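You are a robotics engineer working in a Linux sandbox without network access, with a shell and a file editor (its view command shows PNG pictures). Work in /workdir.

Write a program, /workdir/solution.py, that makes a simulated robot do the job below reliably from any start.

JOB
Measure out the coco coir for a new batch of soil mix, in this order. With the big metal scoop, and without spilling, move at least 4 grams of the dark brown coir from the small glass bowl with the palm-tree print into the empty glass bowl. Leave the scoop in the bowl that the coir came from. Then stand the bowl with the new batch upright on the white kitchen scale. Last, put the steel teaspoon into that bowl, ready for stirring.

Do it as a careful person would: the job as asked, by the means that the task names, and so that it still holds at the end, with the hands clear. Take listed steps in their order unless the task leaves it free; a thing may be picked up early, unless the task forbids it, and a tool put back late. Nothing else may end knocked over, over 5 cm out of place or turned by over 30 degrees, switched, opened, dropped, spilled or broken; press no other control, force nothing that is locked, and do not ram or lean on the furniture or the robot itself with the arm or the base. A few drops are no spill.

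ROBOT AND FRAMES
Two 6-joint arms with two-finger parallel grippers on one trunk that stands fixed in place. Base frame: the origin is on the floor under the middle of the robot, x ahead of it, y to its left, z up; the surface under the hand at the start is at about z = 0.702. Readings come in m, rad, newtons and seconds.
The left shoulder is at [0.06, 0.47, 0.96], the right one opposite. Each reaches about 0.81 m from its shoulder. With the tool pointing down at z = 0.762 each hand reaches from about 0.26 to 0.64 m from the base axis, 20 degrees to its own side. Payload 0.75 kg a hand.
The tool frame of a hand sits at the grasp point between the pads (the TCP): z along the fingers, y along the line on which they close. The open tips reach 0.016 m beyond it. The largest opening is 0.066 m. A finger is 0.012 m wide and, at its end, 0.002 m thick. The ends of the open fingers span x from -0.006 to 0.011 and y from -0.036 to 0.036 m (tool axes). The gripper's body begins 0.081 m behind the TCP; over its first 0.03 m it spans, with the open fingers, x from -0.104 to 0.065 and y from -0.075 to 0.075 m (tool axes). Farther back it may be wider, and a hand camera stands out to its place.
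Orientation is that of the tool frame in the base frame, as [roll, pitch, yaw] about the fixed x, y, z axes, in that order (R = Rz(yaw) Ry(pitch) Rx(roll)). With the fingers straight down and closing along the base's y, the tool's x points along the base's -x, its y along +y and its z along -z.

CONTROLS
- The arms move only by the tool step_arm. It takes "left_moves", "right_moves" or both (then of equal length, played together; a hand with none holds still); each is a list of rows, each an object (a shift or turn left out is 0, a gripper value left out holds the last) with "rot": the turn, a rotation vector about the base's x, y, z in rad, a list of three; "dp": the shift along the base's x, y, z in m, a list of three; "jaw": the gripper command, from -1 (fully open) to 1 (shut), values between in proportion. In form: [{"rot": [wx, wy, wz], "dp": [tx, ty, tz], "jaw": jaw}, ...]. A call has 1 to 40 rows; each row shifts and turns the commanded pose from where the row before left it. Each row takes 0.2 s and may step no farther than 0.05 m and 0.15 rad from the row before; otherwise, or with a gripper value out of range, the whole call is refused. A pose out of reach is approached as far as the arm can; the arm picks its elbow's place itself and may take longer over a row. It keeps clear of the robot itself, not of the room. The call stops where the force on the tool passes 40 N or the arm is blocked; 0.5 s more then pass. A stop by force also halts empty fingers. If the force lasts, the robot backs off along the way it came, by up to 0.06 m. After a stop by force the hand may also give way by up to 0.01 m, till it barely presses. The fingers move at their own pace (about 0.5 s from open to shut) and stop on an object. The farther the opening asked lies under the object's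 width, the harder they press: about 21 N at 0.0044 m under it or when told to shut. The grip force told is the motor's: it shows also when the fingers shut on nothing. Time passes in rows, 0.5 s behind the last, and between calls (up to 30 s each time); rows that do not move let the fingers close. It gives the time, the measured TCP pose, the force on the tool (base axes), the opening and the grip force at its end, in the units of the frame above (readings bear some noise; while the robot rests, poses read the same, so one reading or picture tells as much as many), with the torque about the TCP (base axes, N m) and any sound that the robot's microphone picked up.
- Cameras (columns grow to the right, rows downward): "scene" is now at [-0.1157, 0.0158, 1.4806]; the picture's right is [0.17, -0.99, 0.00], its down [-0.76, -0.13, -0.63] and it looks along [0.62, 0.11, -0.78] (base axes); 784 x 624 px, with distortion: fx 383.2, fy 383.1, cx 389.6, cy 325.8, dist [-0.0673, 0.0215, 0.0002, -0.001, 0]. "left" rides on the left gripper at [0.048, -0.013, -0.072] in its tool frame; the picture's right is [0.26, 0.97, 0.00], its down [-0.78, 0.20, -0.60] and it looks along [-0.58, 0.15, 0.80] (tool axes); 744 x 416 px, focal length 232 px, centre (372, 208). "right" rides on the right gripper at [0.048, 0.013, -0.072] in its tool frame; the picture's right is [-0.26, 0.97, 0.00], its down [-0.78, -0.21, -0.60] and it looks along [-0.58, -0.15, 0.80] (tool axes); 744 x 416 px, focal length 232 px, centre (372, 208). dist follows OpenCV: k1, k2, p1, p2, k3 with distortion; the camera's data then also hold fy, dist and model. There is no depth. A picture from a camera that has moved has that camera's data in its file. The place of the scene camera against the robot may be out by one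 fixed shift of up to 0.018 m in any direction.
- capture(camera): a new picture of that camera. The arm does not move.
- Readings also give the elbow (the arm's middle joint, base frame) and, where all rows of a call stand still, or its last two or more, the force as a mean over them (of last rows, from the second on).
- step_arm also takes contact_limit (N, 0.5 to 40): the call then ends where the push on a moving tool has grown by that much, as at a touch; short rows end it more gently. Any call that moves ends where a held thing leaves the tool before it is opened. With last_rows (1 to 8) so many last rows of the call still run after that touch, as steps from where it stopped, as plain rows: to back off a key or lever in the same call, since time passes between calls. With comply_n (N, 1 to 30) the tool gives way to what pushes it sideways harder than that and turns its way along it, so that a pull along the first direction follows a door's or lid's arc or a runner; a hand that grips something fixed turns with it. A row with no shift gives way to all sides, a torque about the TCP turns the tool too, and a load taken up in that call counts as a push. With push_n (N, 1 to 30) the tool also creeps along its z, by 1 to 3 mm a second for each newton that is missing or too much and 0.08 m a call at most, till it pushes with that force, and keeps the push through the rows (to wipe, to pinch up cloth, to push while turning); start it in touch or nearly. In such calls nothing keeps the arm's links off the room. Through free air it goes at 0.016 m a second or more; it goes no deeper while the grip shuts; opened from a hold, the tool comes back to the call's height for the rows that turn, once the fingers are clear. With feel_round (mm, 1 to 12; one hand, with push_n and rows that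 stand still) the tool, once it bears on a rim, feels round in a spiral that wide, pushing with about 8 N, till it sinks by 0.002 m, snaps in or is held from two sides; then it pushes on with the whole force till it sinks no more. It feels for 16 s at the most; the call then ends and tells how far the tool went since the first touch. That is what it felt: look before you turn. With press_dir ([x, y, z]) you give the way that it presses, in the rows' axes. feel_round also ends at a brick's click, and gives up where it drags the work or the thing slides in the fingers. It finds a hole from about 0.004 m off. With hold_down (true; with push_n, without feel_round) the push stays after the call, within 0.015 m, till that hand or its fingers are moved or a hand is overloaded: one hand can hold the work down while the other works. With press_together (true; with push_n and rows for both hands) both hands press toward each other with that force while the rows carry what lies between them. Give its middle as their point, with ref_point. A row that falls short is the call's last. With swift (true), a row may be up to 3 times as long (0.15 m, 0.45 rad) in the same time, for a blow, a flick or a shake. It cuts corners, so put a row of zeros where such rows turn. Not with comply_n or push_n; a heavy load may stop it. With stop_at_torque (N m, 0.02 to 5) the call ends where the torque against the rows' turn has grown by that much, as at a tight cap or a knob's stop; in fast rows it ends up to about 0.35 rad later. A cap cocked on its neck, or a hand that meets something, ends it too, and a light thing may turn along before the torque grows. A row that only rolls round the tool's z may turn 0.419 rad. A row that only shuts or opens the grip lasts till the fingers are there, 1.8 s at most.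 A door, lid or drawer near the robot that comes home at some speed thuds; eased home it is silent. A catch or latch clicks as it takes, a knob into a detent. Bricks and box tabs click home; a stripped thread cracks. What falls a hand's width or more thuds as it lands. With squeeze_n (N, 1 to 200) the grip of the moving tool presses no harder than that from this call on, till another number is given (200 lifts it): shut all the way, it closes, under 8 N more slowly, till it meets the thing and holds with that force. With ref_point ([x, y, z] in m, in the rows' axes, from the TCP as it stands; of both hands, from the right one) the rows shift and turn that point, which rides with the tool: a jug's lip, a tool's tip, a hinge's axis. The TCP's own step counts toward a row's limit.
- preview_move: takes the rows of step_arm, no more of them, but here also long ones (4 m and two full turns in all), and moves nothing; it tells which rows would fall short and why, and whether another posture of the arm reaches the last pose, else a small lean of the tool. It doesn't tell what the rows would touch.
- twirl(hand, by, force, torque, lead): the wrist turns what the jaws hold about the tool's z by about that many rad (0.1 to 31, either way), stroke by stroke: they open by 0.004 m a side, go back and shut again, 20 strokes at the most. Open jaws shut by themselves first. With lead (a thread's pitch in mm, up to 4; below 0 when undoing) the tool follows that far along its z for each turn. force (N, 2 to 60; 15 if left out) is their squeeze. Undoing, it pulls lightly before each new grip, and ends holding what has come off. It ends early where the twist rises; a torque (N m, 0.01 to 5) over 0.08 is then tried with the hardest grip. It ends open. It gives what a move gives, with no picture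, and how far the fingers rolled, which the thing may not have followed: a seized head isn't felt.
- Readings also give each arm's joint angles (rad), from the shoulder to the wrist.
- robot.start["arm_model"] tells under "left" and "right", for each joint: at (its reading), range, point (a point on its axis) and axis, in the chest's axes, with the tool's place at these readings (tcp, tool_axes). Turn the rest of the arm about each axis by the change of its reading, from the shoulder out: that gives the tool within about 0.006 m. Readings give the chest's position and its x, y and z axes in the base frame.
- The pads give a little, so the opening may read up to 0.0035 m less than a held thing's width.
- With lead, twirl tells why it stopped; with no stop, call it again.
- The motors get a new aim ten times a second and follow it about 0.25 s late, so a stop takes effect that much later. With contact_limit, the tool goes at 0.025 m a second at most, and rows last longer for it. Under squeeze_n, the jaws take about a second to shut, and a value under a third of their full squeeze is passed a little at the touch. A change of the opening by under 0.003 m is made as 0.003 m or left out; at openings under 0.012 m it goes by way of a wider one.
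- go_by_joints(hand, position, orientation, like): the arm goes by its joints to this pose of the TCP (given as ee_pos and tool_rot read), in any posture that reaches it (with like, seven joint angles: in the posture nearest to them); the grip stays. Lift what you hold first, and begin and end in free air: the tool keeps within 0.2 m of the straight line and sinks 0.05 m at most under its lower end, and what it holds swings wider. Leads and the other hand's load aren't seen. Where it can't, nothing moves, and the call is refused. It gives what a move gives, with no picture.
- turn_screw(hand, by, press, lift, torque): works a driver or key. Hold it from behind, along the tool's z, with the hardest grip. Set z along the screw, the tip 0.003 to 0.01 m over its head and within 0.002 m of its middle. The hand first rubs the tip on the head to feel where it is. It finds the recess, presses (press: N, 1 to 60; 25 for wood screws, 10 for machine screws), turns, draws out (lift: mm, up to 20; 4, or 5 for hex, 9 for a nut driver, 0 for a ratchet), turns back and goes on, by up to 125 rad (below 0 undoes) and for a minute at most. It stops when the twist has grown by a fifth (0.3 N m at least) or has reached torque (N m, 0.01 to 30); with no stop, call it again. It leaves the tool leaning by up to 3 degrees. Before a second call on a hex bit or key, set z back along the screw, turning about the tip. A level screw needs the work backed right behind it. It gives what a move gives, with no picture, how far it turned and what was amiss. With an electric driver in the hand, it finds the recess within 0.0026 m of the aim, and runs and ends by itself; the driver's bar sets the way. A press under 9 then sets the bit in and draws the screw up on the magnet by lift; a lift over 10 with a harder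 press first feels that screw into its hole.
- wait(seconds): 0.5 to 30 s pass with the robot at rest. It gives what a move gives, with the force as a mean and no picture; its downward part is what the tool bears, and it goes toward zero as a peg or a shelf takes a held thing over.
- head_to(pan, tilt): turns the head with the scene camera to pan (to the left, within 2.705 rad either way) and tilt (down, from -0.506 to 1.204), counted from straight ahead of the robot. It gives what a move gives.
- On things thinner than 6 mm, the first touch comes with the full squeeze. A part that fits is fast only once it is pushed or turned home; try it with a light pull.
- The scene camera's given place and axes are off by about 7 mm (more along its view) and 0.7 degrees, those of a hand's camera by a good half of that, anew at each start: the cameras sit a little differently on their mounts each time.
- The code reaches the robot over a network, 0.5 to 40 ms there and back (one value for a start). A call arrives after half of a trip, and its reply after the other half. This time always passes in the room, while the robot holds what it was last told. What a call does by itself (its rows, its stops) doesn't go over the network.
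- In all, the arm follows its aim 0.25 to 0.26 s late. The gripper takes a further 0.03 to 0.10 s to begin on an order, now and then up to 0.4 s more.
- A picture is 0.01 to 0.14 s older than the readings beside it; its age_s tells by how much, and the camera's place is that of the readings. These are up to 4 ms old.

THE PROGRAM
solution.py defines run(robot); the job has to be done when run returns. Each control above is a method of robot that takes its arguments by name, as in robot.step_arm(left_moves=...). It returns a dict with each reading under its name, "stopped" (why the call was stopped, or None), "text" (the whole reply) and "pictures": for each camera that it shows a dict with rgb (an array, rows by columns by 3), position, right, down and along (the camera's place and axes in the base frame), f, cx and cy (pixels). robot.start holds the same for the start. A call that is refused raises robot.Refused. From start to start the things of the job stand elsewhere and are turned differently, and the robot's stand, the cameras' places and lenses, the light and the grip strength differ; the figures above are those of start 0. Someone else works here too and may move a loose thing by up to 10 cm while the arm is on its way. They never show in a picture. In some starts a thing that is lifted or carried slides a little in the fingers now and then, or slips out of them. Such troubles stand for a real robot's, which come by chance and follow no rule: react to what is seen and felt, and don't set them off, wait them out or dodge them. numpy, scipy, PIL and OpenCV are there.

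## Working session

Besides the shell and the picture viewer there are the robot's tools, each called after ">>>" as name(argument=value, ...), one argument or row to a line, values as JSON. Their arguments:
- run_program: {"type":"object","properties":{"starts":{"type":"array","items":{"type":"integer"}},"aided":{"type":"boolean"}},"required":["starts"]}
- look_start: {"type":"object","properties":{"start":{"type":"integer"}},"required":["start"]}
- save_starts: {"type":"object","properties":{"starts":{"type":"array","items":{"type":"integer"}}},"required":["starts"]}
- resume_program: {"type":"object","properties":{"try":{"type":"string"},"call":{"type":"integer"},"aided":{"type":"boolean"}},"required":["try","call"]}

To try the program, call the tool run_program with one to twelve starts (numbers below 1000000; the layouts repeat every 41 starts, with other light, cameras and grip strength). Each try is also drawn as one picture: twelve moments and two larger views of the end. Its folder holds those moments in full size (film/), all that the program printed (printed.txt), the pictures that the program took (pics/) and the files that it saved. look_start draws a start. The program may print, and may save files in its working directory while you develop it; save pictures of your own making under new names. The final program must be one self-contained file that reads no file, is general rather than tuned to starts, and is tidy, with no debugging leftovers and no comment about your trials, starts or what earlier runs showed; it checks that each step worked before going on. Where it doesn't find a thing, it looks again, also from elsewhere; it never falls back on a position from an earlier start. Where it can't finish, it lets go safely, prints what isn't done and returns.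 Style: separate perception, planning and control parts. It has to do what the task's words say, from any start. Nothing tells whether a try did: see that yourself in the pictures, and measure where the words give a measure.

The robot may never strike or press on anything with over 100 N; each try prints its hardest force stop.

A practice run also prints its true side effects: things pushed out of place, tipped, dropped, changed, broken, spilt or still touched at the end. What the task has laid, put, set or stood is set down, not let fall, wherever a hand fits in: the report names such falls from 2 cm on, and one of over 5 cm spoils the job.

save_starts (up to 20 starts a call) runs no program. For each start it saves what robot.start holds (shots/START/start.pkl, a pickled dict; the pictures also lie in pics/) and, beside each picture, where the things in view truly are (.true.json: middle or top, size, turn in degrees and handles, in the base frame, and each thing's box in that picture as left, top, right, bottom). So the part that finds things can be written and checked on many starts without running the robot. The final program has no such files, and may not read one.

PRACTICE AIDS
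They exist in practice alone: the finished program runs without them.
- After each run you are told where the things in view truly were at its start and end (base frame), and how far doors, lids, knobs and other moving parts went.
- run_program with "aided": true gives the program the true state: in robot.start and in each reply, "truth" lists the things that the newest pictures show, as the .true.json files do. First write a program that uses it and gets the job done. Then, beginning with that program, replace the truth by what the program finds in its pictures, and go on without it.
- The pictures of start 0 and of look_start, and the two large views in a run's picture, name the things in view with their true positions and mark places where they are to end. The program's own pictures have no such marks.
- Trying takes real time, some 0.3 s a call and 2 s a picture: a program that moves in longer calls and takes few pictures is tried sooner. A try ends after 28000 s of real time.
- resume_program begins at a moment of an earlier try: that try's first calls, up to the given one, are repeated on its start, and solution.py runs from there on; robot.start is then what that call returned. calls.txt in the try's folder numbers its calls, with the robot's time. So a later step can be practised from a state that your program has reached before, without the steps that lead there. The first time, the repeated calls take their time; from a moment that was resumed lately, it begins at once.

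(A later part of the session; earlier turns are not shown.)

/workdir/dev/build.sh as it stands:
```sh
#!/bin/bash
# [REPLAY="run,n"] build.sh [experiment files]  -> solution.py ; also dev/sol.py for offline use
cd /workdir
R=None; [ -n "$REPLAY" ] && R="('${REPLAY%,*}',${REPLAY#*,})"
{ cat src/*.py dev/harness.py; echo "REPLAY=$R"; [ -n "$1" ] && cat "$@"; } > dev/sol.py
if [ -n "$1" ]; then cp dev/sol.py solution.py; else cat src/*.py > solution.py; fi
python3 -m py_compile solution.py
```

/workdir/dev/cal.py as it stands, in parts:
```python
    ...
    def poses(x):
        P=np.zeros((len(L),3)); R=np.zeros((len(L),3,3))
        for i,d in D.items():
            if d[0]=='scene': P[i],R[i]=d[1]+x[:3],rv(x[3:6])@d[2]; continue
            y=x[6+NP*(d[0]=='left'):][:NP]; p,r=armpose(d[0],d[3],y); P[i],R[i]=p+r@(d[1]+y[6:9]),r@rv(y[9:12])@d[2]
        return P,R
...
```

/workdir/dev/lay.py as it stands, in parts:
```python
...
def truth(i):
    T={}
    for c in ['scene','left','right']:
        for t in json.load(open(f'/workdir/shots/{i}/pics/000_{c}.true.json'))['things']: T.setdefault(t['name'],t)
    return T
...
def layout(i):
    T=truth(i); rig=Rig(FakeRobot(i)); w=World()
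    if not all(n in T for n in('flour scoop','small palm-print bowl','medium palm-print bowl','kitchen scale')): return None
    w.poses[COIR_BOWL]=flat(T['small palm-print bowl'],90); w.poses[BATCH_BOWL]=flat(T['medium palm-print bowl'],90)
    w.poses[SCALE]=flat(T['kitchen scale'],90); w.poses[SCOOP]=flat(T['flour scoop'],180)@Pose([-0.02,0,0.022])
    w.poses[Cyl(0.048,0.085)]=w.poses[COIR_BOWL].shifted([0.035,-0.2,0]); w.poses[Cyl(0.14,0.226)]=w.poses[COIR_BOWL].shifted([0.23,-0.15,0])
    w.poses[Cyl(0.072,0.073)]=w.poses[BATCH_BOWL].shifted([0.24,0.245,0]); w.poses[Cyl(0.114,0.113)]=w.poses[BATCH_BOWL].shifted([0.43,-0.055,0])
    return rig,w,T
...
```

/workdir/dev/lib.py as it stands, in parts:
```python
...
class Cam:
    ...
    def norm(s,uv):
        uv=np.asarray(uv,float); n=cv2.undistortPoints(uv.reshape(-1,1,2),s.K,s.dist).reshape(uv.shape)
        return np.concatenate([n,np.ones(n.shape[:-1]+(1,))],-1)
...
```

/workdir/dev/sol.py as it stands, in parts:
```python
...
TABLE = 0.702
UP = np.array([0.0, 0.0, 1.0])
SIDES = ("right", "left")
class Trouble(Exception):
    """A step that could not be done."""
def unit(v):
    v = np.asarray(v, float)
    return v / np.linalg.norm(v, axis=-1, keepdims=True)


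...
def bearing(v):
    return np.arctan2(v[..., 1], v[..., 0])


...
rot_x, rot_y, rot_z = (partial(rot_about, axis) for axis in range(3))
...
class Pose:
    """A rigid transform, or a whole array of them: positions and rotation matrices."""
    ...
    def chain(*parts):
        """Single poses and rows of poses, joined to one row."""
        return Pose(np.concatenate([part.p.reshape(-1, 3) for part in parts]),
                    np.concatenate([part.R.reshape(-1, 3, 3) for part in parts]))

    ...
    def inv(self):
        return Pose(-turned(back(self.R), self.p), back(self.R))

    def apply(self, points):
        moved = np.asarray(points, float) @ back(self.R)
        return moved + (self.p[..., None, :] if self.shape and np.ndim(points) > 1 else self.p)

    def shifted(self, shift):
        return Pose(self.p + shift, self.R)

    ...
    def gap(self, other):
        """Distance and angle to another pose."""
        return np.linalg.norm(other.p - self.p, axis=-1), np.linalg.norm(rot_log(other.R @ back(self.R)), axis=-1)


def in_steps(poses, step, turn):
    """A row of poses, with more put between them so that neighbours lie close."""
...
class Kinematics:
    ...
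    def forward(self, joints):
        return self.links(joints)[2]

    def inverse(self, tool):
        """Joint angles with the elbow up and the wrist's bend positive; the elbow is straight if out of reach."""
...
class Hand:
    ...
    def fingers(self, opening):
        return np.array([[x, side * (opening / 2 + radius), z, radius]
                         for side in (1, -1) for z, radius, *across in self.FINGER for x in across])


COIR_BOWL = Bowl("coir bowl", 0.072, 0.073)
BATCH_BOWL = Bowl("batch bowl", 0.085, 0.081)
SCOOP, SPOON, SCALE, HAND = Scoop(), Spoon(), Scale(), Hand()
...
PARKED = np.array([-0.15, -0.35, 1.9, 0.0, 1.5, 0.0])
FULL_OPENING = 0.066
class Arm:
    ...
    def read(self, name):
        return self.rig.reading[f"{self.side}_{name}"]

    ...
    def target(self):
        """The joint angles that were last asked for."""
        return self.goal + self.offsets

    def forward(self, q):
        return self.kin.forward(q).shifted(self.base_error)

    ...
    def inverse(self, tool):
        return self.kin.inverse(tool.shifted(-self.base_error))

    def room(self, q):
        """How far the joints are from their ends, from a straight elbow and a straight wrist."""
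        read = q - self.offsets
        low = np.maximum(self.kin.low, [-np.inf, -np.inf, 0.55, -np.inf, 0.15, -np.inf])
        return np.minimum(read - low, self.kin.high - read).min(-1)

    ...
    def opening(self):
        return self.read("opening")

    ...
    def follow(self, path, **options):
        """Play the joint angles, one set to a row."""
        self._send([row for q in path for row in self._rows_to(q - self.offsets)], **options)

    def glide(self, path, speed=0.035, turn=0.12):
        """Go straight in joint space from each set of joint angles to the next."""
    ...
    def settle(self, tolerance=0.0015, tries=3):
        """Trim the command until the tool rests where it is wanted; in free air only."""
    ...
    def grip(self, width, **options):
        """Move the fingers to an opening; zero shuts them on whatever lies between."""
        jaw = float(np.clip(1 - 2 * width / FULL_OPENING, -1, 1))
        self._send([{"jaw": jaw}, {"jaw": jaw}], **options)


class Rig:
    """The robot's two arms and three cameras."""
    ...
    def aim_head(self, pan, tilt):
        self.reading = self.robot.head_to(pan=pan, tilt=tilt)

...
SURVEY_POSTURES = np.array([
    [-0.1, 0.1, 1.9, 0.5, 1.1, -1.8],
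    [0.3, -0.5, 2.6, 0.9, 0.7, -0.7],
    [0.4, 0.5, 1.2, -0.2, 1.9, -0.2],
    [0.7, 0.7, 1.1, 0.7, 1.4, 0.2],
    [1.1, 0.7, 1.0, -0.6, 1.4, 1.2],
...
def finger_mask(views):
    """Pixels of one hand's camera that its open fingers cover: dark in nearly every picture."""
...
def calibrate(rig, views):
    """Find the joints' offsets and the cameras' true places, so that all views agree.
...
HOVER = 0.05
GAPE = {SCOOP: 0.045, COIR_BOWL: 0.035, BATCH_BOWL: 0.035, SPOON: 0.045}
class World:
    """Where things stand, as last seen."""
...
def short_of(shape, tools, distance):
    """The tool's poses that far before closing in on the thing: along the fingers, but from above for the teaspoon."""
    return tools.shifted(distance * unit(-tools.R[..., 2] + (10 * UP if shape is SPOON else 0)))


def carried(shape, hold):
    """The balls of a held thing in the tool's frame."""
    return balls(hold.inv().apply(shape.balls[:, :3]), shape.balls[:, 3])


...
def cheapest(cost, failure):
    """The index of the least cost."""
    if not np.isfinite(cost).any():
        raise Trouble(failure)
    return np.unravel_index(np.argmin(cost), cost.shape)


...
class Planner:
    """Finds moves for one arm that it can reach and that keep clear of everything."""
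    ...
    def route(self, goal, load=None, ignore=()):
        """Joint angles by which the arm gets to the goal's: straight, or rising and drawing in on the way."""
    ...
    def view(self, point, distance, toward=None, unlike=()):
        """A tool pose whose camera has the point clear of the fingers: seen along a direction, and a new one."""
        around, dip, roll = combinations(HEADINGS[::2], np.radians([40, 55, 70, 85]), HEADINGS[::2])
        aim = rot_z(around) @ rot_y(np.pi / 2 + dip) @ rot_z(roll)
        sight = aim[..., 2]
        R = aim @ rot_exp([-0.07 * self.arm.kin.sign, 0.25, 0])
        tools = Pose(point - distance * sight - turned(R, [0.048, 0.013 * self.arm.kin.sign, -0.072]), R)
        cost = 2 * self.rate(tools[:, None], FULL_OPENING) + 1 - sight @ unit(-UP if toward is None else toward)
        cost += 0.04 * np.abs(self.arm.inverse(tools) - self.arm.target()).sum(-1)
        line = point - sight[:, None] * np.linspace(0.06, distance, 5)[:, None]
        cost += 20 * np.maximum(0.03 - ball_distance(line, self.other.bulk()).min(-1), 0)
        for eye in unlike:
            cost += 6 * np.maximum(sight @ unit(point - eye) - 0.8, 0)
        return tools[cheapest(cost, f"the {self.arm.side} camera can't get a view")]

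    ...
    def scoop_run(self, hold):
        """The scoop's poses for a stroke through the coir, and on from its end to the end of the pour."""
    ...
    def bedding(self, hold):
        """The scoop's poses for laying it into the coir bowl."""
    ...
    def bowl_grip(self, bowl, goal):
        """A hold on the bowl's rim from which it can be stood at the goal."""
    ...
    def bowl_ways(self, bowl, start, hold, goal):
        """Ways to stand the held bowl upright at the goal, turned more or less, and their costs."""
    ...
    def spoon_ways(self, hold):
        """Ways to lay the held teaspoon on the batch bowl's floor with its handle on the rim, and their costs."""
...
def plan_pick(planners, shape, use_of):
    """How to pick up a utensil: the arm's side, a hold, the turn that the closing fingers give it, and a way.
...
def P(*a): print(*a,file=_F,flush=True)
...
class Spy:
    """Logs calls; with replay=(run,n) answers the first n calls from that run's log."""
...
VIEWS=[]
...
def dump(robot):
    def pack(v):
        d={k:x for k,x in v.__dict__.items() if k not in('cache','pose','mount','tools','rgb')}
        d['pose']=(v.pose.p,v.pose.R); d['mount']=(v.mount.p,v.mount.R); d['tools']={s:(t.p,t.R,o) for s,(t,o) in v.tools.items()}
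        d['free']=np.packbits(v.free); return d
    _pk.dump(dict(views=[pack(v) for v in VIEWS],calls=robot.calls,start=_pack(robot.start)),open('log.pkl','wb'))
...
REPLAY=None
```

```bash
cd /workdir && cat > src/60_job.py <<'E'


# =============================================================================
# The job
# =============================================================================

GRIPPED = {SCOOP: (0.009, 0.026), BATCH_BOWL: (0.0, 0.012), SPOON: (0.0, 0.012)}


class Worker:
    """One arm with its planner: it travels, looks, grips, carries and lets go."""

    def __init__(self, rig, side, other_side, world):
        self.rig, self.arm, self.world = rig, rig.arms[side], world
        self.plan = Planner(self.arm, rig.arms[other_side], world)
        self.mate = self.held = self.hold = None

    def park(self):
        if self.held is None and np.abs(self.arm.target() - PARKED).max() > 0.25:
            self.arm.glide(self.plan.route(PARKED))

    def travel(self, tool, ignore=()):
        """Go to a pose by a free way."""
        self.mate.park()
        load = None if self.held is None else carried(self.held, self.hold)
        self.arm.glide(self.plan.route(self.arm.inverse(tool), load, (self.held, *ignore)))
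        self.note_load()

    def slide(self, tools, step=0.012, turn=0.07):
        """Go straight from pose to pose."""
        self.mate.park()
        path = self.arm.inverse(in_steps(Pose.chain(self.arm.forward(self.arm.target()), tools), step, turn))
        if self.arm.room(path[1:]).min() < -0.1 or np.abs(np.diff(path, axis=0)).max() > 0.8:
            raise Trouble(f"the {self.arm.side} arm can't follow its way")
        self.arm.follow(path[1:])
        self.note_load()

    def carry(self, poses, step=0.012, turn=0.07):
        self.slide(poses @ self.hold, step, turn)

    def note_load(self):
        if self.held is not None:
            self.world.poses[self.held] = self.arm.pose() @ self.hold.inv()

    def look(self):
        return self.rig.look(self.arm.side)

    def release(self):
        shape, self.held = self.held, None
        self.arm.grip(GAPE[shape] * 0.8)
        self.slide(short_of(shape, self.arm.forward(self.arm.target()), HOVER))


class Job:
    """The steps in their order, each checked by eye before the next begins."""

    def __init__(self, robot):
        self.rig, self.world = Rig(robot), World()
        self.poses = self.world.poses
        self.right, self.left = self.workers = [Worker(self.rig, *sides, self.world) for sides in (SIDES, SIDES[::-1])]
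        self.right.mate, self.left.mate = self.left, self.right

    def survey(self):
        """Look over the table from many sides, calibrate by that, and find the things."""
        for arm in self.rig.arms.values():
            arm.glide([PARKED], 0.045, 0.14)
        self.rig.aim_head(0.0, 0.85)
        views = []
        for side, arm in self.rig.arms.items():
            own = []
            for joints in SURVEY_POSTURES:
                arm.glide([joints], 0.045, 0.14)
                own.append(self.rig.look(side))
            arm.glide([PARKED], 0.045, 0.14)
            free = ~finger_mask(own)
            for view in own:
                view.free = free
            views += own
        views.append(self.rig.look("scene"))
        calibrate(self.rig, views)
        for shape in (SCALE, BATCH_BOWL, COIR_BOWL, SCOOP, SPOON):
            self.poses[shape] = find(shape, views)
        self.world.clutter = Clutter(views)

    def observe(self, point, distance, toward=None, earlier=()):
        """A picture of the point by a free hand's camera, from another side than the earlier ones."""
        eyes = [view.pose.p for view in earlier]
        options = [(*worker.plan.view(point, distance, toward, eyes), worker) for worker in self.workers if not worker.held]
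        best, = cheapest(np.array([option[0] for option in options]), "no camera can get a view")
        _, tool, worker = options[best]
        if worker.arm.opening() < FULL_OPENING - 0.005:
            worker.arm.grip(FULL_OPENING)
        worker.travel(tool)
        return worker.look()

    def note(self, shape, views):
        """Note where the pictures show a resting thing. Tells whether they show it."""
        pose = locate(shape, self.poses[shape], views)
        if pose is not None:
            self.poses[shape] = pose
        return pose is not None

    def stayed(self, shapes, views):
        """Whether the pictures show these things about where they were last seen."""
        before = [self.poses[shape] for shape in shapes]
        found = [self.note(shape, views) for shape in shapes]
        gaps = np.array([pose.gap(self.poses[shape]) for shape, pose in zip(shapes, before)])
        return all(found) and (gaps < [0.01, 0.2]).all()

    def inspect(self, shape):
        """Look at a resting thing from close by, and from farther off as long as it isn't found."""
        views = []
        for distance in (0.2, 0.2, 0.3, 0.3, 0.38, 0.38):
            views.append(self.observe(self.poses[shape].p, distance, earlier=views))
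            if len(views) > 1 and self.note(shape, views[-3:] + [self.rig.look("scene")]):
                return views
        raise Trouble(f"the {shape.name} can't be found")

    def grasp(self, worker, shape, hold, askew=Pose()):
        """Close in on a thing and grip it. Tells whether that was done; not if the thing has been moved."""
        worker.travel(short_of(shape, self.poses[shape] @ askew @ hold, HOVER))
        worker.arm.grip(GAPE[shape])
        worker.arm.settle()
        if not self.stayed([shape], [worker.look(), self.rig.look("scene")]):
            return False
        tool = self.poses[shape] @ askew @ hold
        worker.slide(short_of(shape, tool, 0.025))
        worker.arm.settle()
        worker.slide(tool, 0.008)
        worker.arm.settle(tries=1)
        worker.arm.grip(0.0)
        worker.held, worker.hold = shape, (self.poses[shape] @ askew).inv() @ worker.arm.pose()
        worker.note_load()
        least, most = GRIPPED[shape]
        if not least <= worker.arm.opening() <= most:
            worker.release()
        return worker.held is not None

    def take(self, workers, shape, use_of):
        """Pick up a utensil with a hold that serves for its use; lay it elsewhere first if need be."""
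        for _ in range(6):
            self.inspect(shape)
            side, hold, askew, way = plan_pick([worker.plan for worker in workers], shape, use_of)
            worker = self.workers[SIDES.index(side)]
            if not self.grasp(worker, shape, hold, askew):
                continue
            if way is None:
                worker.carry(self.poses[shape].shifted(UP * 0.03))
                return worker
            worker.carry(way[1:-1])
            worker.arm.settle()
            worker.carry(way[-1], 0.008)
            worker.release()
        raise Trouble(f"the {shape.name} can't be gripped")

    def check_hold(self, worker, point, count=1):
        """Measure how the held thing sits in the fingers. Returns the pictures."""
        views, along = [], self.poses[worker.held].R[:, 0]
        toward = unit(np.cross(UP, along) * np.sign(np.cross(UP, along) @ (point - worker.mate.arm.kin.shoulder)) - UP)
        for _ in range(count):
            views.append(self.observe(point, 0.22, toward, views))
        worker.mate.park()
        views += [worker.look(), self.rig.look("scene")]
        pose = in_hand(worker.held, worker.arm.pose() @ worker.hold.inv(), views)
        worker.hold = pose.inv() @ worker.arm.pose()
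        worker.note_load()
        return views

    def move_load(self, worker):
        """One stroke through the coir and one pour."""
        for _ in range(4):
            stroke, _ = worker.plan.scoop_run(worker.hold)
            stroke = self.poses[COIR_BOWL].inv() @ stroke
            worker.travel(self.poses[COIR_BOWL] @ stroke[0].shifted(UP * 0.04) @ worker.hold)
            worker.arm.settle()
            views = self.check_hold(worker, self.poses[SCOOP].apply(SCOOP.LOAD))
            self.note(BATCH_BOWL, views)
            if self.stayed([COIR_BOWL], views):
                break
        stroke = self.poses[COIR_BOWL] @ stroke
        worker.carry(stroke[0])
        worker.arm.settle()
        worker.carry(stroke[1:], 0.005, 0.04)
        views = self.check_hold(worker, self.poses[SCOOP].apply(SCOOP.LOAD))
        self.note(BATCH_BOWL, views)
        for _ in range(4):
            ferry, pour = worker.plan.pour(self.poses[SCOOP], worker.hold)
            worker.carry(ferry[1:-1], 0.008, 0.04)
            worker.arm.settle()
            before = self.poses[BATCH_BOWL]
            if self.stayed([BATCH_BOWL], [worker.look(), self.rig.look("scene")]):
                break
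        pour = self.poses[BATCH_BOWL] @ before.inv() @ pour
        worker.carry(pour, 0.006, 0.05)
        self.rig.robot.wait(seconds=1.0)
        worker.carry(pour[::-1][:5], 0.012, 0.1)
        worker.carry(pour[4].shifted(UP * 0.04))
        return self.check_hold(worker, self.poses[BATCH_BOWL].p + UP * 0.05)

    def fill(self):
        worker = self.take([self.right], SCOOP, Planner.scoop_use)
        for _ in range(2):
            self.move_load(worker)

    def bed_scoop(self):
        worker = self.right
        for _ in range(4):
            way = self.poses[COIR_BOWL].inv() @ worker.plan.bedding(worker.hold)
            worker.travel(self.poses[COIR_BOWL] @ way[0].shifted(UP * 0.04) @ worker.hold)
            worker.arm.settle()
            if self.stayed([COIR_BOWL], self.check_hold(worker, self.poses[SCOOP].apply(SCOOP.LOAD))):
                break
        way = self.poses[COIR_BOWL] @ way
        worker.carry(way[0])
        worker.arm.settle()
        worker.carry(way[1:], 0.006, 0.05)
        worker.release()
        self.inspect(SCOOP)

    def weigh(self):
        worker = self.left
        for _ in range(4):
            self.inspect(SCALE)
            self.inspect(BATCH_BOWL)
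            if self.grasp(worker, BATCH_BOWL, worker.plan.bowl_grip(BATCH_BOWL, self.poses[SCALE].apply(SCALE.PAN))):
                break
        unloaded = worker.arm.trim.copy()
        upright = self.poses[BATCH_BOWL]
        worker.carry(upright.shifted(UP * 0.035), 0.008)
        worker.arm.settle()
        views = self.check_hold(worker, self.poses[BATCH_BOWL].p + UP * 0.05)
        self.note(SCALE, views)
        ways, cost = worker.plan.bowl_ways(BATCH_BOWL, upright, worker.hold, self.poses[SCALE].apply(SCALE.PAN))
        way = ways[cheapest(cost, "the batch bowl can't be brought to the scale")]
        worker.carry(way[1:-1])
        worker.arm.settle()
        views = self.check_hold(worker, self.poses[BATCH_BOWL].p + UP * 0.05)
        self.note(SCALE, views)
        worker.carry(way[-1], 0.004)
        worker.arm.trim = unloaded
        worker.carry(way[-1].shifted(UP * -0.002))
        worker.release()
        self.inspect(BATCH_BOWL)
        self.observe(self.poses[SCALE].apply([-0.09, 0, 0.018]), 0.2)

    def add_spoon(self):
        worker = self.take(self.workers, SPOON, Planner.spoon_use)
        ways, cost = worker.plan.spoon_ways(worker.hold)
        way = ways[cheapest(cost, "the teaspoon can't be brought into the batch bowl")]
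        worker.travel(way[0] @ worker.hold)
        worker.arm.settle()
        self.note(BATCH_BOWL, self.check_hold(worker, self.poses[SPOON].p))
        worker.carry(way[1:], 0.008)
        worker.release()
        self.inspect(BATCH_BOWL)


def run(robot):
    job = Job(robot)
    job.survey()
    job.fill()
    job.bed_scoop()
    job.weigh()
    job.add_spoon()
    for worker in job.workers:
        worker.park()
E
python3 - <<'E'
s=open('/workdir/src/50_planning.py').read()
s=s.replace('''        return tools[cheapest(cost, f"the {self.arm.side} camera can't get a view")]''','''        return cost.min(), tools[cost.argmin()]''')
s=s.replace('''"""A tool pose whose camera has the point clear of the fingers: seen along a direction, and a new one."""''','''"""The cost and pose of the best view of a point: clear of the fingers, along a direction, and a new one."""''')
open('/workdir/src/50_planning.py','w').write(s)
E
cat > dev/stub.py <<'E'
# truth in place of perception
NAMES={SCOOP:'flour scoop',SPOON:'teaspoon',SCALE:'kitchen scale',COIR_BOWL:'small palm-print bowl',BATCH_BOWL:'medium palm-print bowl'}
def true_pose(shape,T,guess=None):
    t=T[NAMES[shape]]; c=np.array(t['centre']); yaw=np.radians(t['yaw'])
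    if shape is SCOOP:
        if t['tilt']<4: return Pose(np.r_[c[:2],c[2]+0.001],rot_z(yaw+np.pi))@Pose([-0.02,0,0],rot_x(np.radians(-10.2)))
        d=unit(c-t['handles'][0]); R=rot_z(bearing(d))@rot_y(-np.arcsin(d[2])+0.06)
        return Pose(c,R)@Pose([-0.02,0,0.001])
    if shape is SPOON: return Pose(c-UP*0.007,rot_z(yaw))
    if shape is SCALE: return Pose(np.r_[c[:2],TABLE],rot_z(yaw+np.pi/2))
    return Pose(np.r_[c[:2],t['foot_top_z'][0]],np.eye(3) if guess is None else rot_z(bearing(guess.R[:,0])))
def find(shape,views,*a): return true_pose(shape,views[-1].truth)
def locate(shape,guess,views,*a): return true_pose(shape,views[-1].truth,guess)
def in_hand(shape,guess,views): return guess
class Clutter:
    def __init__(s,views):
        s.c=[]
        if views:
            T=views[-1].truth; c=np.array(T[NAMES[COIR_BOWL]]['centre'][:2]); m=np.array(T[NAMES[BATCH_BOWL]]['centre'][:2]); k=np.array(T[NAMES[SCALE]]['centre'][:2])
            s.c=[(c+[0.035,-0.2],0.048,0.085),(c+[0.23,-0.15],0.14,0.226),(m+[0.24,0.245],0.072,0.073),(m+[0.43,-0.055],0.114,0.113),(k+[0.195,0.185],0.06,0.1)]
    def distance(s,p):
        d=np.ones(p.shape[:-1])
        for c,r,h in s.c: d=np.minimum(d,np.hypot(np.maximum(np.linalg.norm(p[...,:2]-c,axis=-1)-r,0),np.maximum(p[...,2]-TABLE-h,0)))
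        return d
E
cat > dev/trace.py <<'E'
# logging around the job
NAMES={SCOOP:'flour scoop',SPOON:'teaspoon',SCALE:'kitchen scale',COIR_BOWL:'small palm-print bowl',BATCH_BOWL:'medium palm-print bowl'}
def _traced(cls,name,after=None):
    f=getattr(cls,name)
    def g(self,*a,**k):
        rob=self.rig.robot; sh=[x.name for x in a if hasattr(x,'name')]
        P(f"[{rob.n} v{len(VIEWS)} t{self.rig.reading['clock']:.0f}]",name,*sh)
        r=f(self,*a,**k)
        if after: after(self,r,*a)
        return r
    setattr(cls,name,g)
def _held(job,r,w,*a):
    if w.held and NAMES[w.held] in job.rig.robot.truth:
        t=job.rig.robot.truth[NAMES[w.held]]; T=w.arm.pose()
        P('   held',w.held.name,'open',round(w.arm.opening(),4),'F',np.round(w.arm.read('contact_force'),0),'centre in tool',T.inv().apply(t['centre'])*1000,'tilt',t['tilt'],'z',t['foot_top_z'][0],'believed tilt',round(np.degrees(np.arccos(job.poses[w.held].R[2,2]))))
    elif w.held: P('   held',w.held.name,'open',round(w.arm.opening(),4))
for _n in ('survey','inspect','take','move_load','fill','bed_scoop','weigh','add_spoon'): _traced(Job,_n)
_traced(Job,'grasp',lambda job,r,w,sh,hold,*a:P('   ->',r,w.arm.side,'open',w.arm.opening(),'hold z',hold.R[:,2],'err',sh and w.hold and (w.hold.p-hold.p)*1000)); _traced(Job,'check_hold',_held); _traced(Worker,'release')
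_take0=Spy._take
def _take(s,r):
    for t in r.get('truth') or []:
        o=s.truth.get(t['name'])
        if o and 'centre' in t and 'button' not in t['name'] and (np.abs(np.array(o['centre'])-t['centre']).max()>0.003 or o.get('tilt')!=t.get('tilt')) and not any(w.held and NAMES[w.held]==t['name'] for w in (JOB[0].workers if JOB else [])):
            P('   MOVED',s.n+1,t['name'],o['centre'],o['yaw'],'->',t['centre'],t['yaw'],'tilt',t['tilt'])
    _take0(s,r)
Spy._take=_take
JOB=[]; _init=Job.__init__
def _job_init(s,robot): _init(s,robot); JOB[:]=[s]
Job.__init__=_job_init
_run=run
def run(robot):
    robot=Spy(robot,REPLAY)
    try: _run(robot)
    except Exception: P(_tb.format_exc()); print(_tb.format_exc()[-400:])
    finally: dump(robot)
E
cat > dev/dry.py <<'E'
# dry run with a perfect fake arm, to catch crashes before using the simulator
from lay import *
import sol
for i in map(int,sys.argv[1:]):
    rig,w,T=layout(i)
    class R(FakeRobot):
        Refused=Exception
        def __init__(s,i):
            super().__init__(i); s.start['truth']=list(T.values()); s.r=dict(s.start)
        def step_arm(s,**k):
            for side in SIDES:
                for row in k.get(side+'_moves',[]):
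                    s.r[side+'_ee_pos']=np.array(s.r[side+'_ee_pos'])+row.get('dp',0); s.r['clock']+=0.2
                    s.r[side+'_tool_rot']=(Rotation.from_rotvec(row.get('rot',[0,0,0]))*Rotation.from_euler('xyz',s.r[side+'_tool_rot'])).as_euler('xyz')
                    if 'jaw' in row: s.r[side+'_opening']=max(0.01,(1-row['jaw'])*0.033)
            s.r['stopped']=None; return dict(s.r,pictures={})
        def wait(s,**k): return s.step_arm()
        head_to=wait
        def capture(s,camera): return s.start
    sol.calibrate=lambda *a:None; sol.locate=lambda shape,guess,*a:guess; sol.dump=lambda r:None; sol.finger_mask=lambda v:v[0].free
    sol.run(R(i)); print('ok')
E
export OMP_NUM_THREADS=1 OPENBLAS_NUM_THREADS=1; dev/build.sh dev/stub.py dev/trace.py && time python3 dev/dry.py 0 | cut -c1-150
```

```text
[0 v0 t0] survey
[54 v17 t56] fill
[54 v17 t56] take scoop
[54 v17 t56] inspect scoop
[61 v20 t60] grasp scoop
   -> True right open 0.01 hold z [-0.5   -0.224 -0.837] err [ 0.944  7.932 14.62 ]
[81 v22 t72] release
[83 v22 t73] inspect scoop
[91 v25 t76] grasp scoop
   -> True right open 0.01 hold z [ 0.174  0.255 -0.951] err [-0.77  -1.955  9.777]
[107 v27 t87] move_load
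[111 v27 t92] check_hold
   held scoop open 0.01 F [0. 0. 1.] centre in tool [183.698 212.089 133.411] tilt 0 z 0.702 believed tilt 65
[124 v30 t111] check_hold
   held scoop open 0.01 F [0. 0. 1.] centre in tool [-25.684 205.862  45.222] tilt 0 z 0.702 believed tilt 15
[143 v35 t137] check_hold
   held scoop open 0.01 F [0. 0. 1.] centre in tool [165.448 276.668 -80.419] tilt 0 z 0.702 believed tilt 51
[150 v38 t142] move_load
[154 v38 t144] check_hold
   held scoop open 0.01 F [0. 0. 1.] centre in tool [180.122 214.755 131.217] tilt 0 z 0.702 believed tilt 64
[167 v41 t163] check_hold
   held scoop open 0.01 F [0. 0. 1.] centre in tool [-25.918 206.553  44.228] tilt 0 z 0.702 believed tilt 15
[186 v46 t188] check_hold
   held scoop open 0.01 F [0. 0. 1.] centre in tool [165.073 276.919 -80.786] tilt 0 z 0.702 believed tilt 51
[193 v49 t193] bed_scoop
[197 v49 t195] check_hold
   held scoop open 0.01 F [0. 0. 1.] centre in tool [115.04  192.386 179.192] tilt 0 z 0.702 believed tilt 55
[209 v52 t207] release
[211 v52 t208] inspect scoop
[219 v55 t211] weigh
[219 v55 t211] inspect scale
[227 v58 t220] inspect batch bowl
[234 v61 t225] grasp batch bowl
   -> True left open 0.01 hold z [-0.147 -0.147 -0.978] err [ 9.113 -2.517 17.602]
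[253 v63 t233] check_hold
   held batch bowl open 0.01 F [0. 0. 1.] centre in tool [  3.162 -66.484  81.526] tilt 0 z 0.702 believed tilt 1
[264 v66 t244] check_hold
   held batch bowl open 0.01 F [0. 0. 1.] centre in tool [-147.062 -174.406  117.986] tilt 0 z 0.702 believed tilt 1
[273 v69 t254] release
[275 v69 t255] inspect batch bowl
[286 v73 t259] add_spoon
[286 v73 t259] take teaspoon
[286 v73 t259] inspect teaspoon
[293 v76 t264] grasp teaspoon
   -> True left open 0.01 hold z [ 0.259 -0.168 -0.951] err [ 0.164  0.363 12.368]
[314 v78 t286] check_hold
   held teaspoon open 0.01 F [0. 0. 1.] centre in tool [ 322.014 -152.172   26.678] tilt 0 z 0.702 believed tilt 38
[324 v81 t306] release
[326 v81 t308] inspect batch bowl
ok
real	0m17.343s
user	0m16.274s
sys	0m0.349s
```

>>> run_program(
  starts=[8,0],
  aided=true,
)

```text
start 8: the program ran to its end; ended at 477 s after 278 calls; force stops 0; side effects: none; picture: runs/013_start8/film.png
truly, at the start (base frame, m): flour scoop middle [0.27, -0.291, 0.723], turned -81.0 degrees; small palm-print bowl middle [0.41, -0.17, 0.738], turned -90.0 degrees; medium palm-print bowl middle [0.32, 0.0, 0.742], turned -90.0 degrees; kitchen scale pan top [0.288, 0.19, 0.72], turned -90.0 degrees; teaspoon middle [0.493, 0.012, 0.709], turned -23.0 degrees; small nursery pot middle [0.445, -0.37, 0.744], turned -90.0 degrees; kitchen scale tare button middle [0.184, 0.135, 0.721], slid to -0.0 (shut 0.0, open 0.002); kitchen scale middle [0.27, 0.19, 0.711], turned -90.0 degrees; potted climbing plant middle [0.64, -0.32, 0.815], turned -90.0 degrees
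truly, at the end (base frame, m): flour scoop middle [0.358, -0.186, 0.79], turned -149.0 degrees; small palm-print bowl middle [0.411, -0.17, 0.738], turned -90.0 degrees; medium palm-print bowl middle [0.289, 0.186, 0.76], turned -87.0 degrees; kitchen scale pan top [0.288, 0.19, 0.72], turned -90.0 degrees; teaspoon middle [0.28, 0.197, 0.759], turned -40.0 degrees; small nursery pot middle [0.445, -0.37, 0.744], turned -90.0 degrees; plain glass tumbler middle [0.465, 0.375, 0.745], turned -20.0 degrees; wooden spoon middle [0.2, -0.65, 0.71], turned -90.0 degrees; measuring jug middle [0.45, -0.8, 0.774], turned -70.0 degrees; palm-print tumbler middle [0.59, 0.385, 0.745], turned 0.0 degrees
truly, parts that move: kitchen scale tare button slides from 0 (shut) to 2 (open) mm: -0 at the start, -0 to -0 on the way, -0 at the end

start 0: the program ran to its end; ended at 352 s after 221 calls; force stops 0; side effects: none; picture: runs/013_start0/film.png
truly, at the start (base frame, m): flour scoop middle [0.262, -0.164, 0.723], turned 142.0 degrees; small palm-print bowl middle [0.46, -0.07, 0.738], turned -90.0 degrees; medium palm-print bowl middle [0.37, 0.1, 0.742], turned -90.0 degrees; kitchen scale pan top [0.338, 0.29, 0.72], turned -90.0 degrees; teaspoon middle [0.554, 0.096, 0.709], turned 19.0 degrees; kitchen scale tare button middle [0.234, 0.235, 0.721], slid to -0.0 (shut 0.0, open 0.002); kitchen scale middle [0.32, 0.29, 0.711], turned -90.0 degrees; small nursery pot middle [0.495, -0.27, 0.744], turned -90.0 degrees
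truly, at the end (base frame, m): flour scoop middle [0.407, -0.071, 0.79], turned -175.0 degrees; small palm-print bowl middle [0.46, -0.07, 0.738], turned -91.0 degrees; medium palm-print bowl middle [0.335, 0.027, 0.742], turned -111.0 degrees; kitchen scale pan top [0.338, 0.29, 0.72], turned -90.0 degrees; teaspoon middle [0.554, 0.096, 0.709], turned 19.0 degrees; kitchen scale tare button middle [0.234, 0.235, 0.721], slid to -0.0 (shut 0.0, open 0.002); kitchen scale middle [0.32, 0.29, 0.711], turned -90.0 degrees; wooden spoon middle [0.25, -0.55, 0.71], turned -90.0 degrees; small nursery pot middle [0.495, -0.27, 0.744], turned -90.0 degrees; measuring jug middle [0.5, -0.7, 0.774], turned -70.0 degrees; small flamingo bowl middle [0.61, 0.345, 0.738], turned -35.0 degrees; potted climbing plant middle [0.69, -0.22, 0.815], turned -90.0 degrees
truly, parts that move: kitchen scale tare button slides from 0 (shut) to 2 (open) mm: -0 at the start, -0 to -0 on the way, -0 at the end; plant mister bottle trigger turns from 0 (shut) to 20 (open) degrees: -0 at the start, -0 to -0 on the way, -0 at the end
            ~~~~~~~~~~~~~~~~~~~~~^^^^^^^^^^^^^^^^^^^^^^^^^^^^^^^^^^^^^^^^^^^^^^^^
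  File "solution.py", line 942, in bowl_grip
    return holds[best[cheapest(cost, f"the {bowl.name} can't be reached")]]
                      ~~~~~~~~^^^^^^^^^^^^^^^^^^^^^^^^^^^^^^^^^^^^^^^^^^^
  File "solution.py", line 743, in cheapest
    raise Trouble(failure)
<run_path>.Trouble: the batch bowl can't be reached
```

View /workdir/runs/013_start8/film.png

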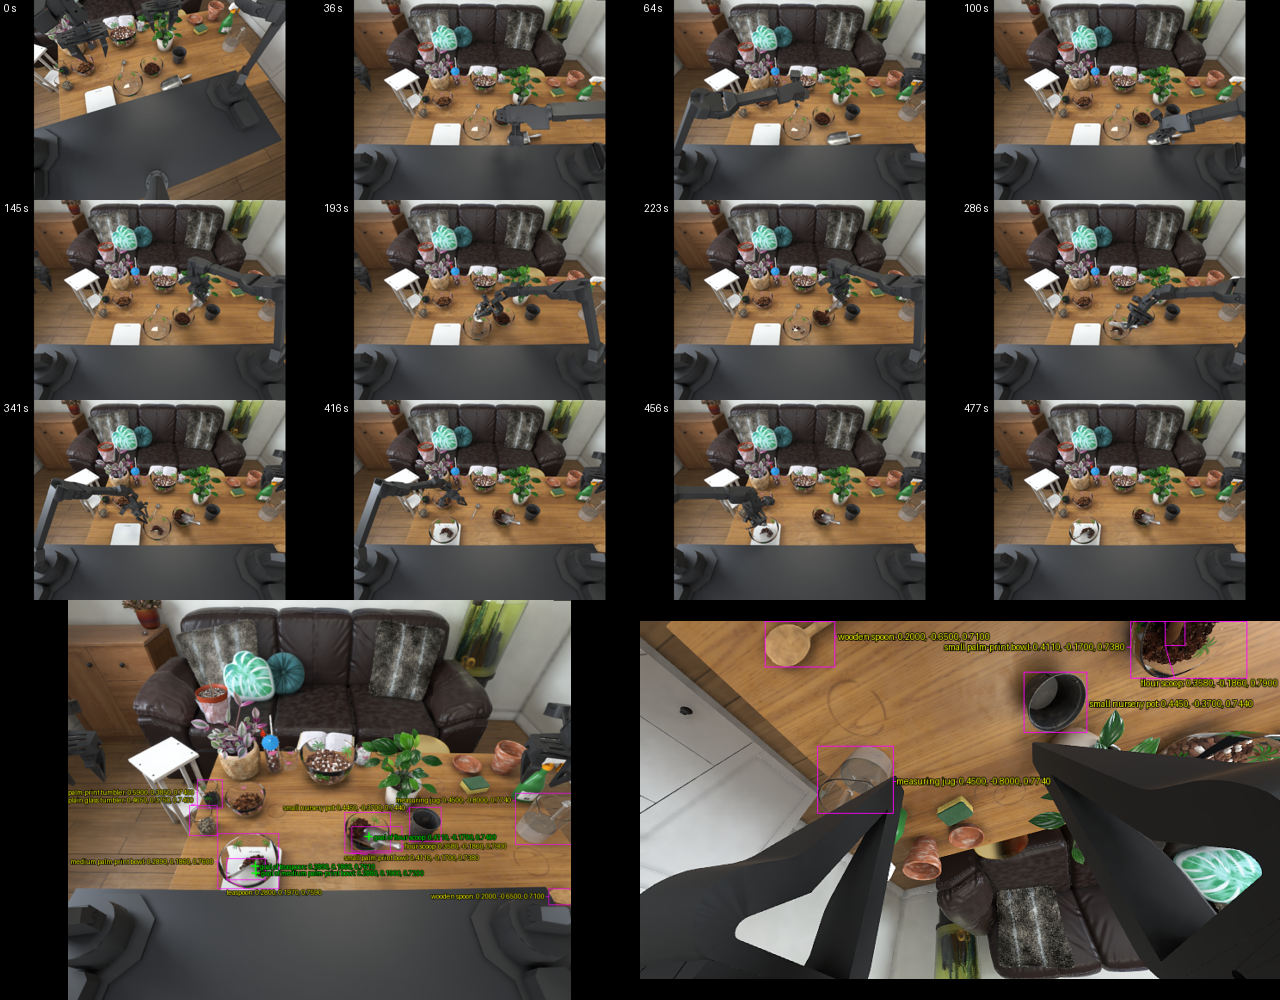

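```bash
cd /workdir; cut -c1-170 runs/013_start8/out.txt; echo; cut -c1-170 runs/013_start0/out.txt | grep -v '^ *\(File\|~\|\^\)' | head -60
```

```text
[0 v0 t0] survey
[54 v17 t85] fill
[54 v17 t85] take scoop
[54 v17 t85] inspect scoop
[61 v20 t100] grasp scoop
   MOVED 73 flour scoop [0.27, -0.291, 0.723] -81.0 -> [0.262, -0.292, 0.723] -80.0 tilt 2
   -> True right open 0.0157 hold z [ 0.5    0.224 -0.837] err [-0.299  5.23   0.003]
[74 v22 t118] move_load
[77 v22 t125] check_hold
   held scoop open 0.0157 F [ 6.  4. -3.] centre in tool [-48.708   1.445  30.124] tilt 65 z 0.803 believed tilt 65
[89 v25 t160] check_hold
   held scoop open 0.0157 F [  4.   0. -10.] centre in tool [-48.478   1.928  28.9  ] tilt 18 z 0.768 believed tilt 15
[106 v30 t200] check_hold
   held scoop open 0.0157 F [ 4.  4. -8.] centre in tool [-48.459   1.965  29.364] tilt 58 z 0.765 believed tilt 53
[113 v33 t209] move_load
[115 v33 t213] check_hold
   held scoop open 0.0157 F [ 9.  7. -4.] centre in tool [-48.933   1.396  30.872] tilt 66 z 0.795 believed tilt 66
[125 v36 t237] check_hold
   held scoop open 0.0157 F [  6.   2. -10.] centre in tool [-47.857   1.364  29.809] tilt 17 z 0.766 believed tilt 15
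[143 v41 t277] check_hold
   held scoop open 0.0157 F [ 3.  5. -8.] centre in tool [-48.014   1.309  30.092] tilt 59 z 0.768 believed tilt 53
[150 v44 t286] bed_scoop
[154 v44 t291] check_hold
   held scoop open 0.0157 F [ 5.  3. -3.] centre in tool [-47.895   1.378  31.159] tilt 55 z 0.796 believed tilt 54
[163 v47 t307] release
   MOVED 164 flour scoop [0.362, -0.186, 0.789] -147.0 -> [0.357, -0.186, 0.79] -148.0 tilt 33
[165 v47 t310] inspect scoop
   MOVED 166 flour scoop [0.358, -0.186, 0.79] -148.0 -> [0.358, -0.186, 0.79] -148.0 tilt 34
[173 v50 t319] weigh
[173 v50 t319] inspect scale
[181 v53 t332] inspect batch bowl
[188 v56 t341] grasp batch bowl
   -> True left open 0.003 hold z [-0.104 -0.18  -0.978] err [-0.431 -3.075  1.721]
   MOVED 201 flour scoop [0.358, -0.186, 0.79] -148.0 -> [0.358, -0.186, 0.79] -148.0 tilt 35
[203 v58 t361] check_hold
   held batch bowl open 0.0027 F [  8.  -9. -10.] centre in tool [ -3.487 -67.263  50.899] tilt 5 z 0.723 believed tilt 1
[214 v61 t377] check_hold
   held batch bowl open 0.0027 F [-2.  2.  1.] centre in tool [ -3.261 -67.45   50.768] tilt 6 z 0.721 believed tilt 1
[223 v64 t390] release
   MOVED 224 medium palm-print bowl [0.292, 0.187, 0.761] -86.0 -> [0.292, 0.188, 0.76] -86.0 tilt 0
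[225 v64 t393] inspect batch bowl
[236 v68 t405] add_spoon
[236 v68 t405] take teaspoon
[236 v68 t405] inspect teaspoon
[243 v71 t416] grasp teaspoon
   -> True left open 0.0059 hold z [ 0.454  0.    -0.891] err [-0.639  0.836 -0.989]
   MOVED 257 flour scoop [0.358, -0.186, 0.79] -149.0 -> [0.358, -0.186, 0.79] -149.0 tilt 36
[259 v73 t438] check_hold
   held teaspoon open 0.0059 F [-4.  4. -0.] centre in tool [-9.492 -0.865 18.485] tilt 37 z 0.817 believed tilt 38
[267 v76 t460] release
   MOVED 268 teaspoon [0.263, 0.214, 0.774] -45.0 -> [0.267, 0.216, 0.771] -42.0 tilt 42
[269 v76 t463] inspect batch bowl
   MOVED 274 medium palm-print bowl [0.292, 0.188, 0.76] -86.0 -> [0.289, 0.186, 0.76] -87.0 tilt 0
   MOVED 274 teaspoon [0.267, 0.215, 0.771] -42.0 -> [0.27, 0.207, 0.768] -41.0 tilt 39
   MOVED 275 teaspoon [0.27, 0.207, 0.768] -41.0 -> [0.272, 0.206, 0.767] -41.0 tilt 38
   MOVED 278 teaspoon [0.272, 0.205, 0.767] -41.0 -> [0.28, 0.197, 0.759] -40.0 tilt 29

[0 v0 t0] survey
[54 v17 t85] fill
[54 v17 t85] take scoop
[54 v17 t85] inspect scoop
[61 v20 t100] grasp scoop
   MOVED 72 flour scoop [0.262, -0.164, 0.723] 142.0 -> [0.26, -0.163, 0.723] 142.0 tilt 4
   -> True right open 0.0183 hold z [-0.5   -0.224 -0.837] err [-2.174 -1.282 -2.17 ]
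[75 v22 t119] release
   MOVED 76 flour scoop [0.328, -0.209, 0.724] 89.0 -> [0.332, -0.208, 0.723] 89.0 tilt 2
   MOVED 77 flour scoop [0.332, -0.208, 0.723] 89.0 -> [0.331, -0.208, 0.723] 89.0 tilt 0
[77 v22 t122] inspect scoop
[85 v25 t131] grasp scoop
   -> True right open 0.016 hold z [ 0.174  0.255 -0.951] err [ 0.997 -0.54  -1.074]
[97 v27 t144] move_load
[101 v27 t152] check_hold
   held scoop open 0.016 F [14. 11. -5.] centre in tool [51.674 -3.076 26.686] tilt 78 z 0.786 believed tilt 65
[113 v30 t177] check_hold
   held scoop open 0.016 F [ 1.  4. -8.] centre in tool [47.093 -5.584 27.165] tilt 9 z 0.767 believed tilt 14
[132 v35 t213] check_hold
   held scoop open 0.0152 F [ 2.  5. -8.] centre in tool [49.831 -4.644 22.009] tilt 66 z 0.731 believed tilt 48
[139 v38 t221] move_load
[143 v38 t226] check_hold
   held scoop open 0.0152 F [20. 14. -4.] centre in tool [51.387 -6.428 23.01 ] tilt 77 z 0.786 believed tilt 65
[154 v41 t250] check_hold
   held scoop open 0.0152 F [ 2.  6. -9.] centre in tool [48.612 -5.266 21.855] tilt 19 z 0.769 believed tilt 13
[173 v46 t286] check_hold
   held scoop open 0.0148 F [ 4.  7. -8.] centre in tool [48.183 -2.326 24.943] tilt 72 z 0.729 believed tilt 49
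[180 v49 t294] bed_scoop
[184 v49 t299] check_hold
   held scoop open 0.0148 F [ 5.  4. -6.] centre in tool [50.634 -6.611 23.892] tilt 72 z 0.778 believed tilt 55
[196 v52 t316] release
   MOVED 197 flour scoop [0.408, -0.068, 0.79] -177.0 -> [0.407, -0.07, 0.79] -175.0 tilt 40
[198 v52 t319] inspect scoop
   MOVED 200 flour scoop [0.407, -0.071, 0.79] -175.0 -> [0.407, -0.071, 0.79] -175.0 tilt 41
[206 v55 t326] weigh
[206 v55 t326] inspect scale
[214 v58 t341] inspect batch bowl
   MOVED 215 medium palm-print bowl [0.37, 0.1, 0.742] -90.0 -> [0.331, 0.024, 0.748] -111.0 tilt 9
   MOVED 218 medium palm-print bowl [0.329, 0.022, 0.748] -111.0 -> [0.335, 0.027, 0.742] -111.0 tilt 0
Traceback (most recent call last):
<run_path>.Trouble: the batch bowl can't be reached
```

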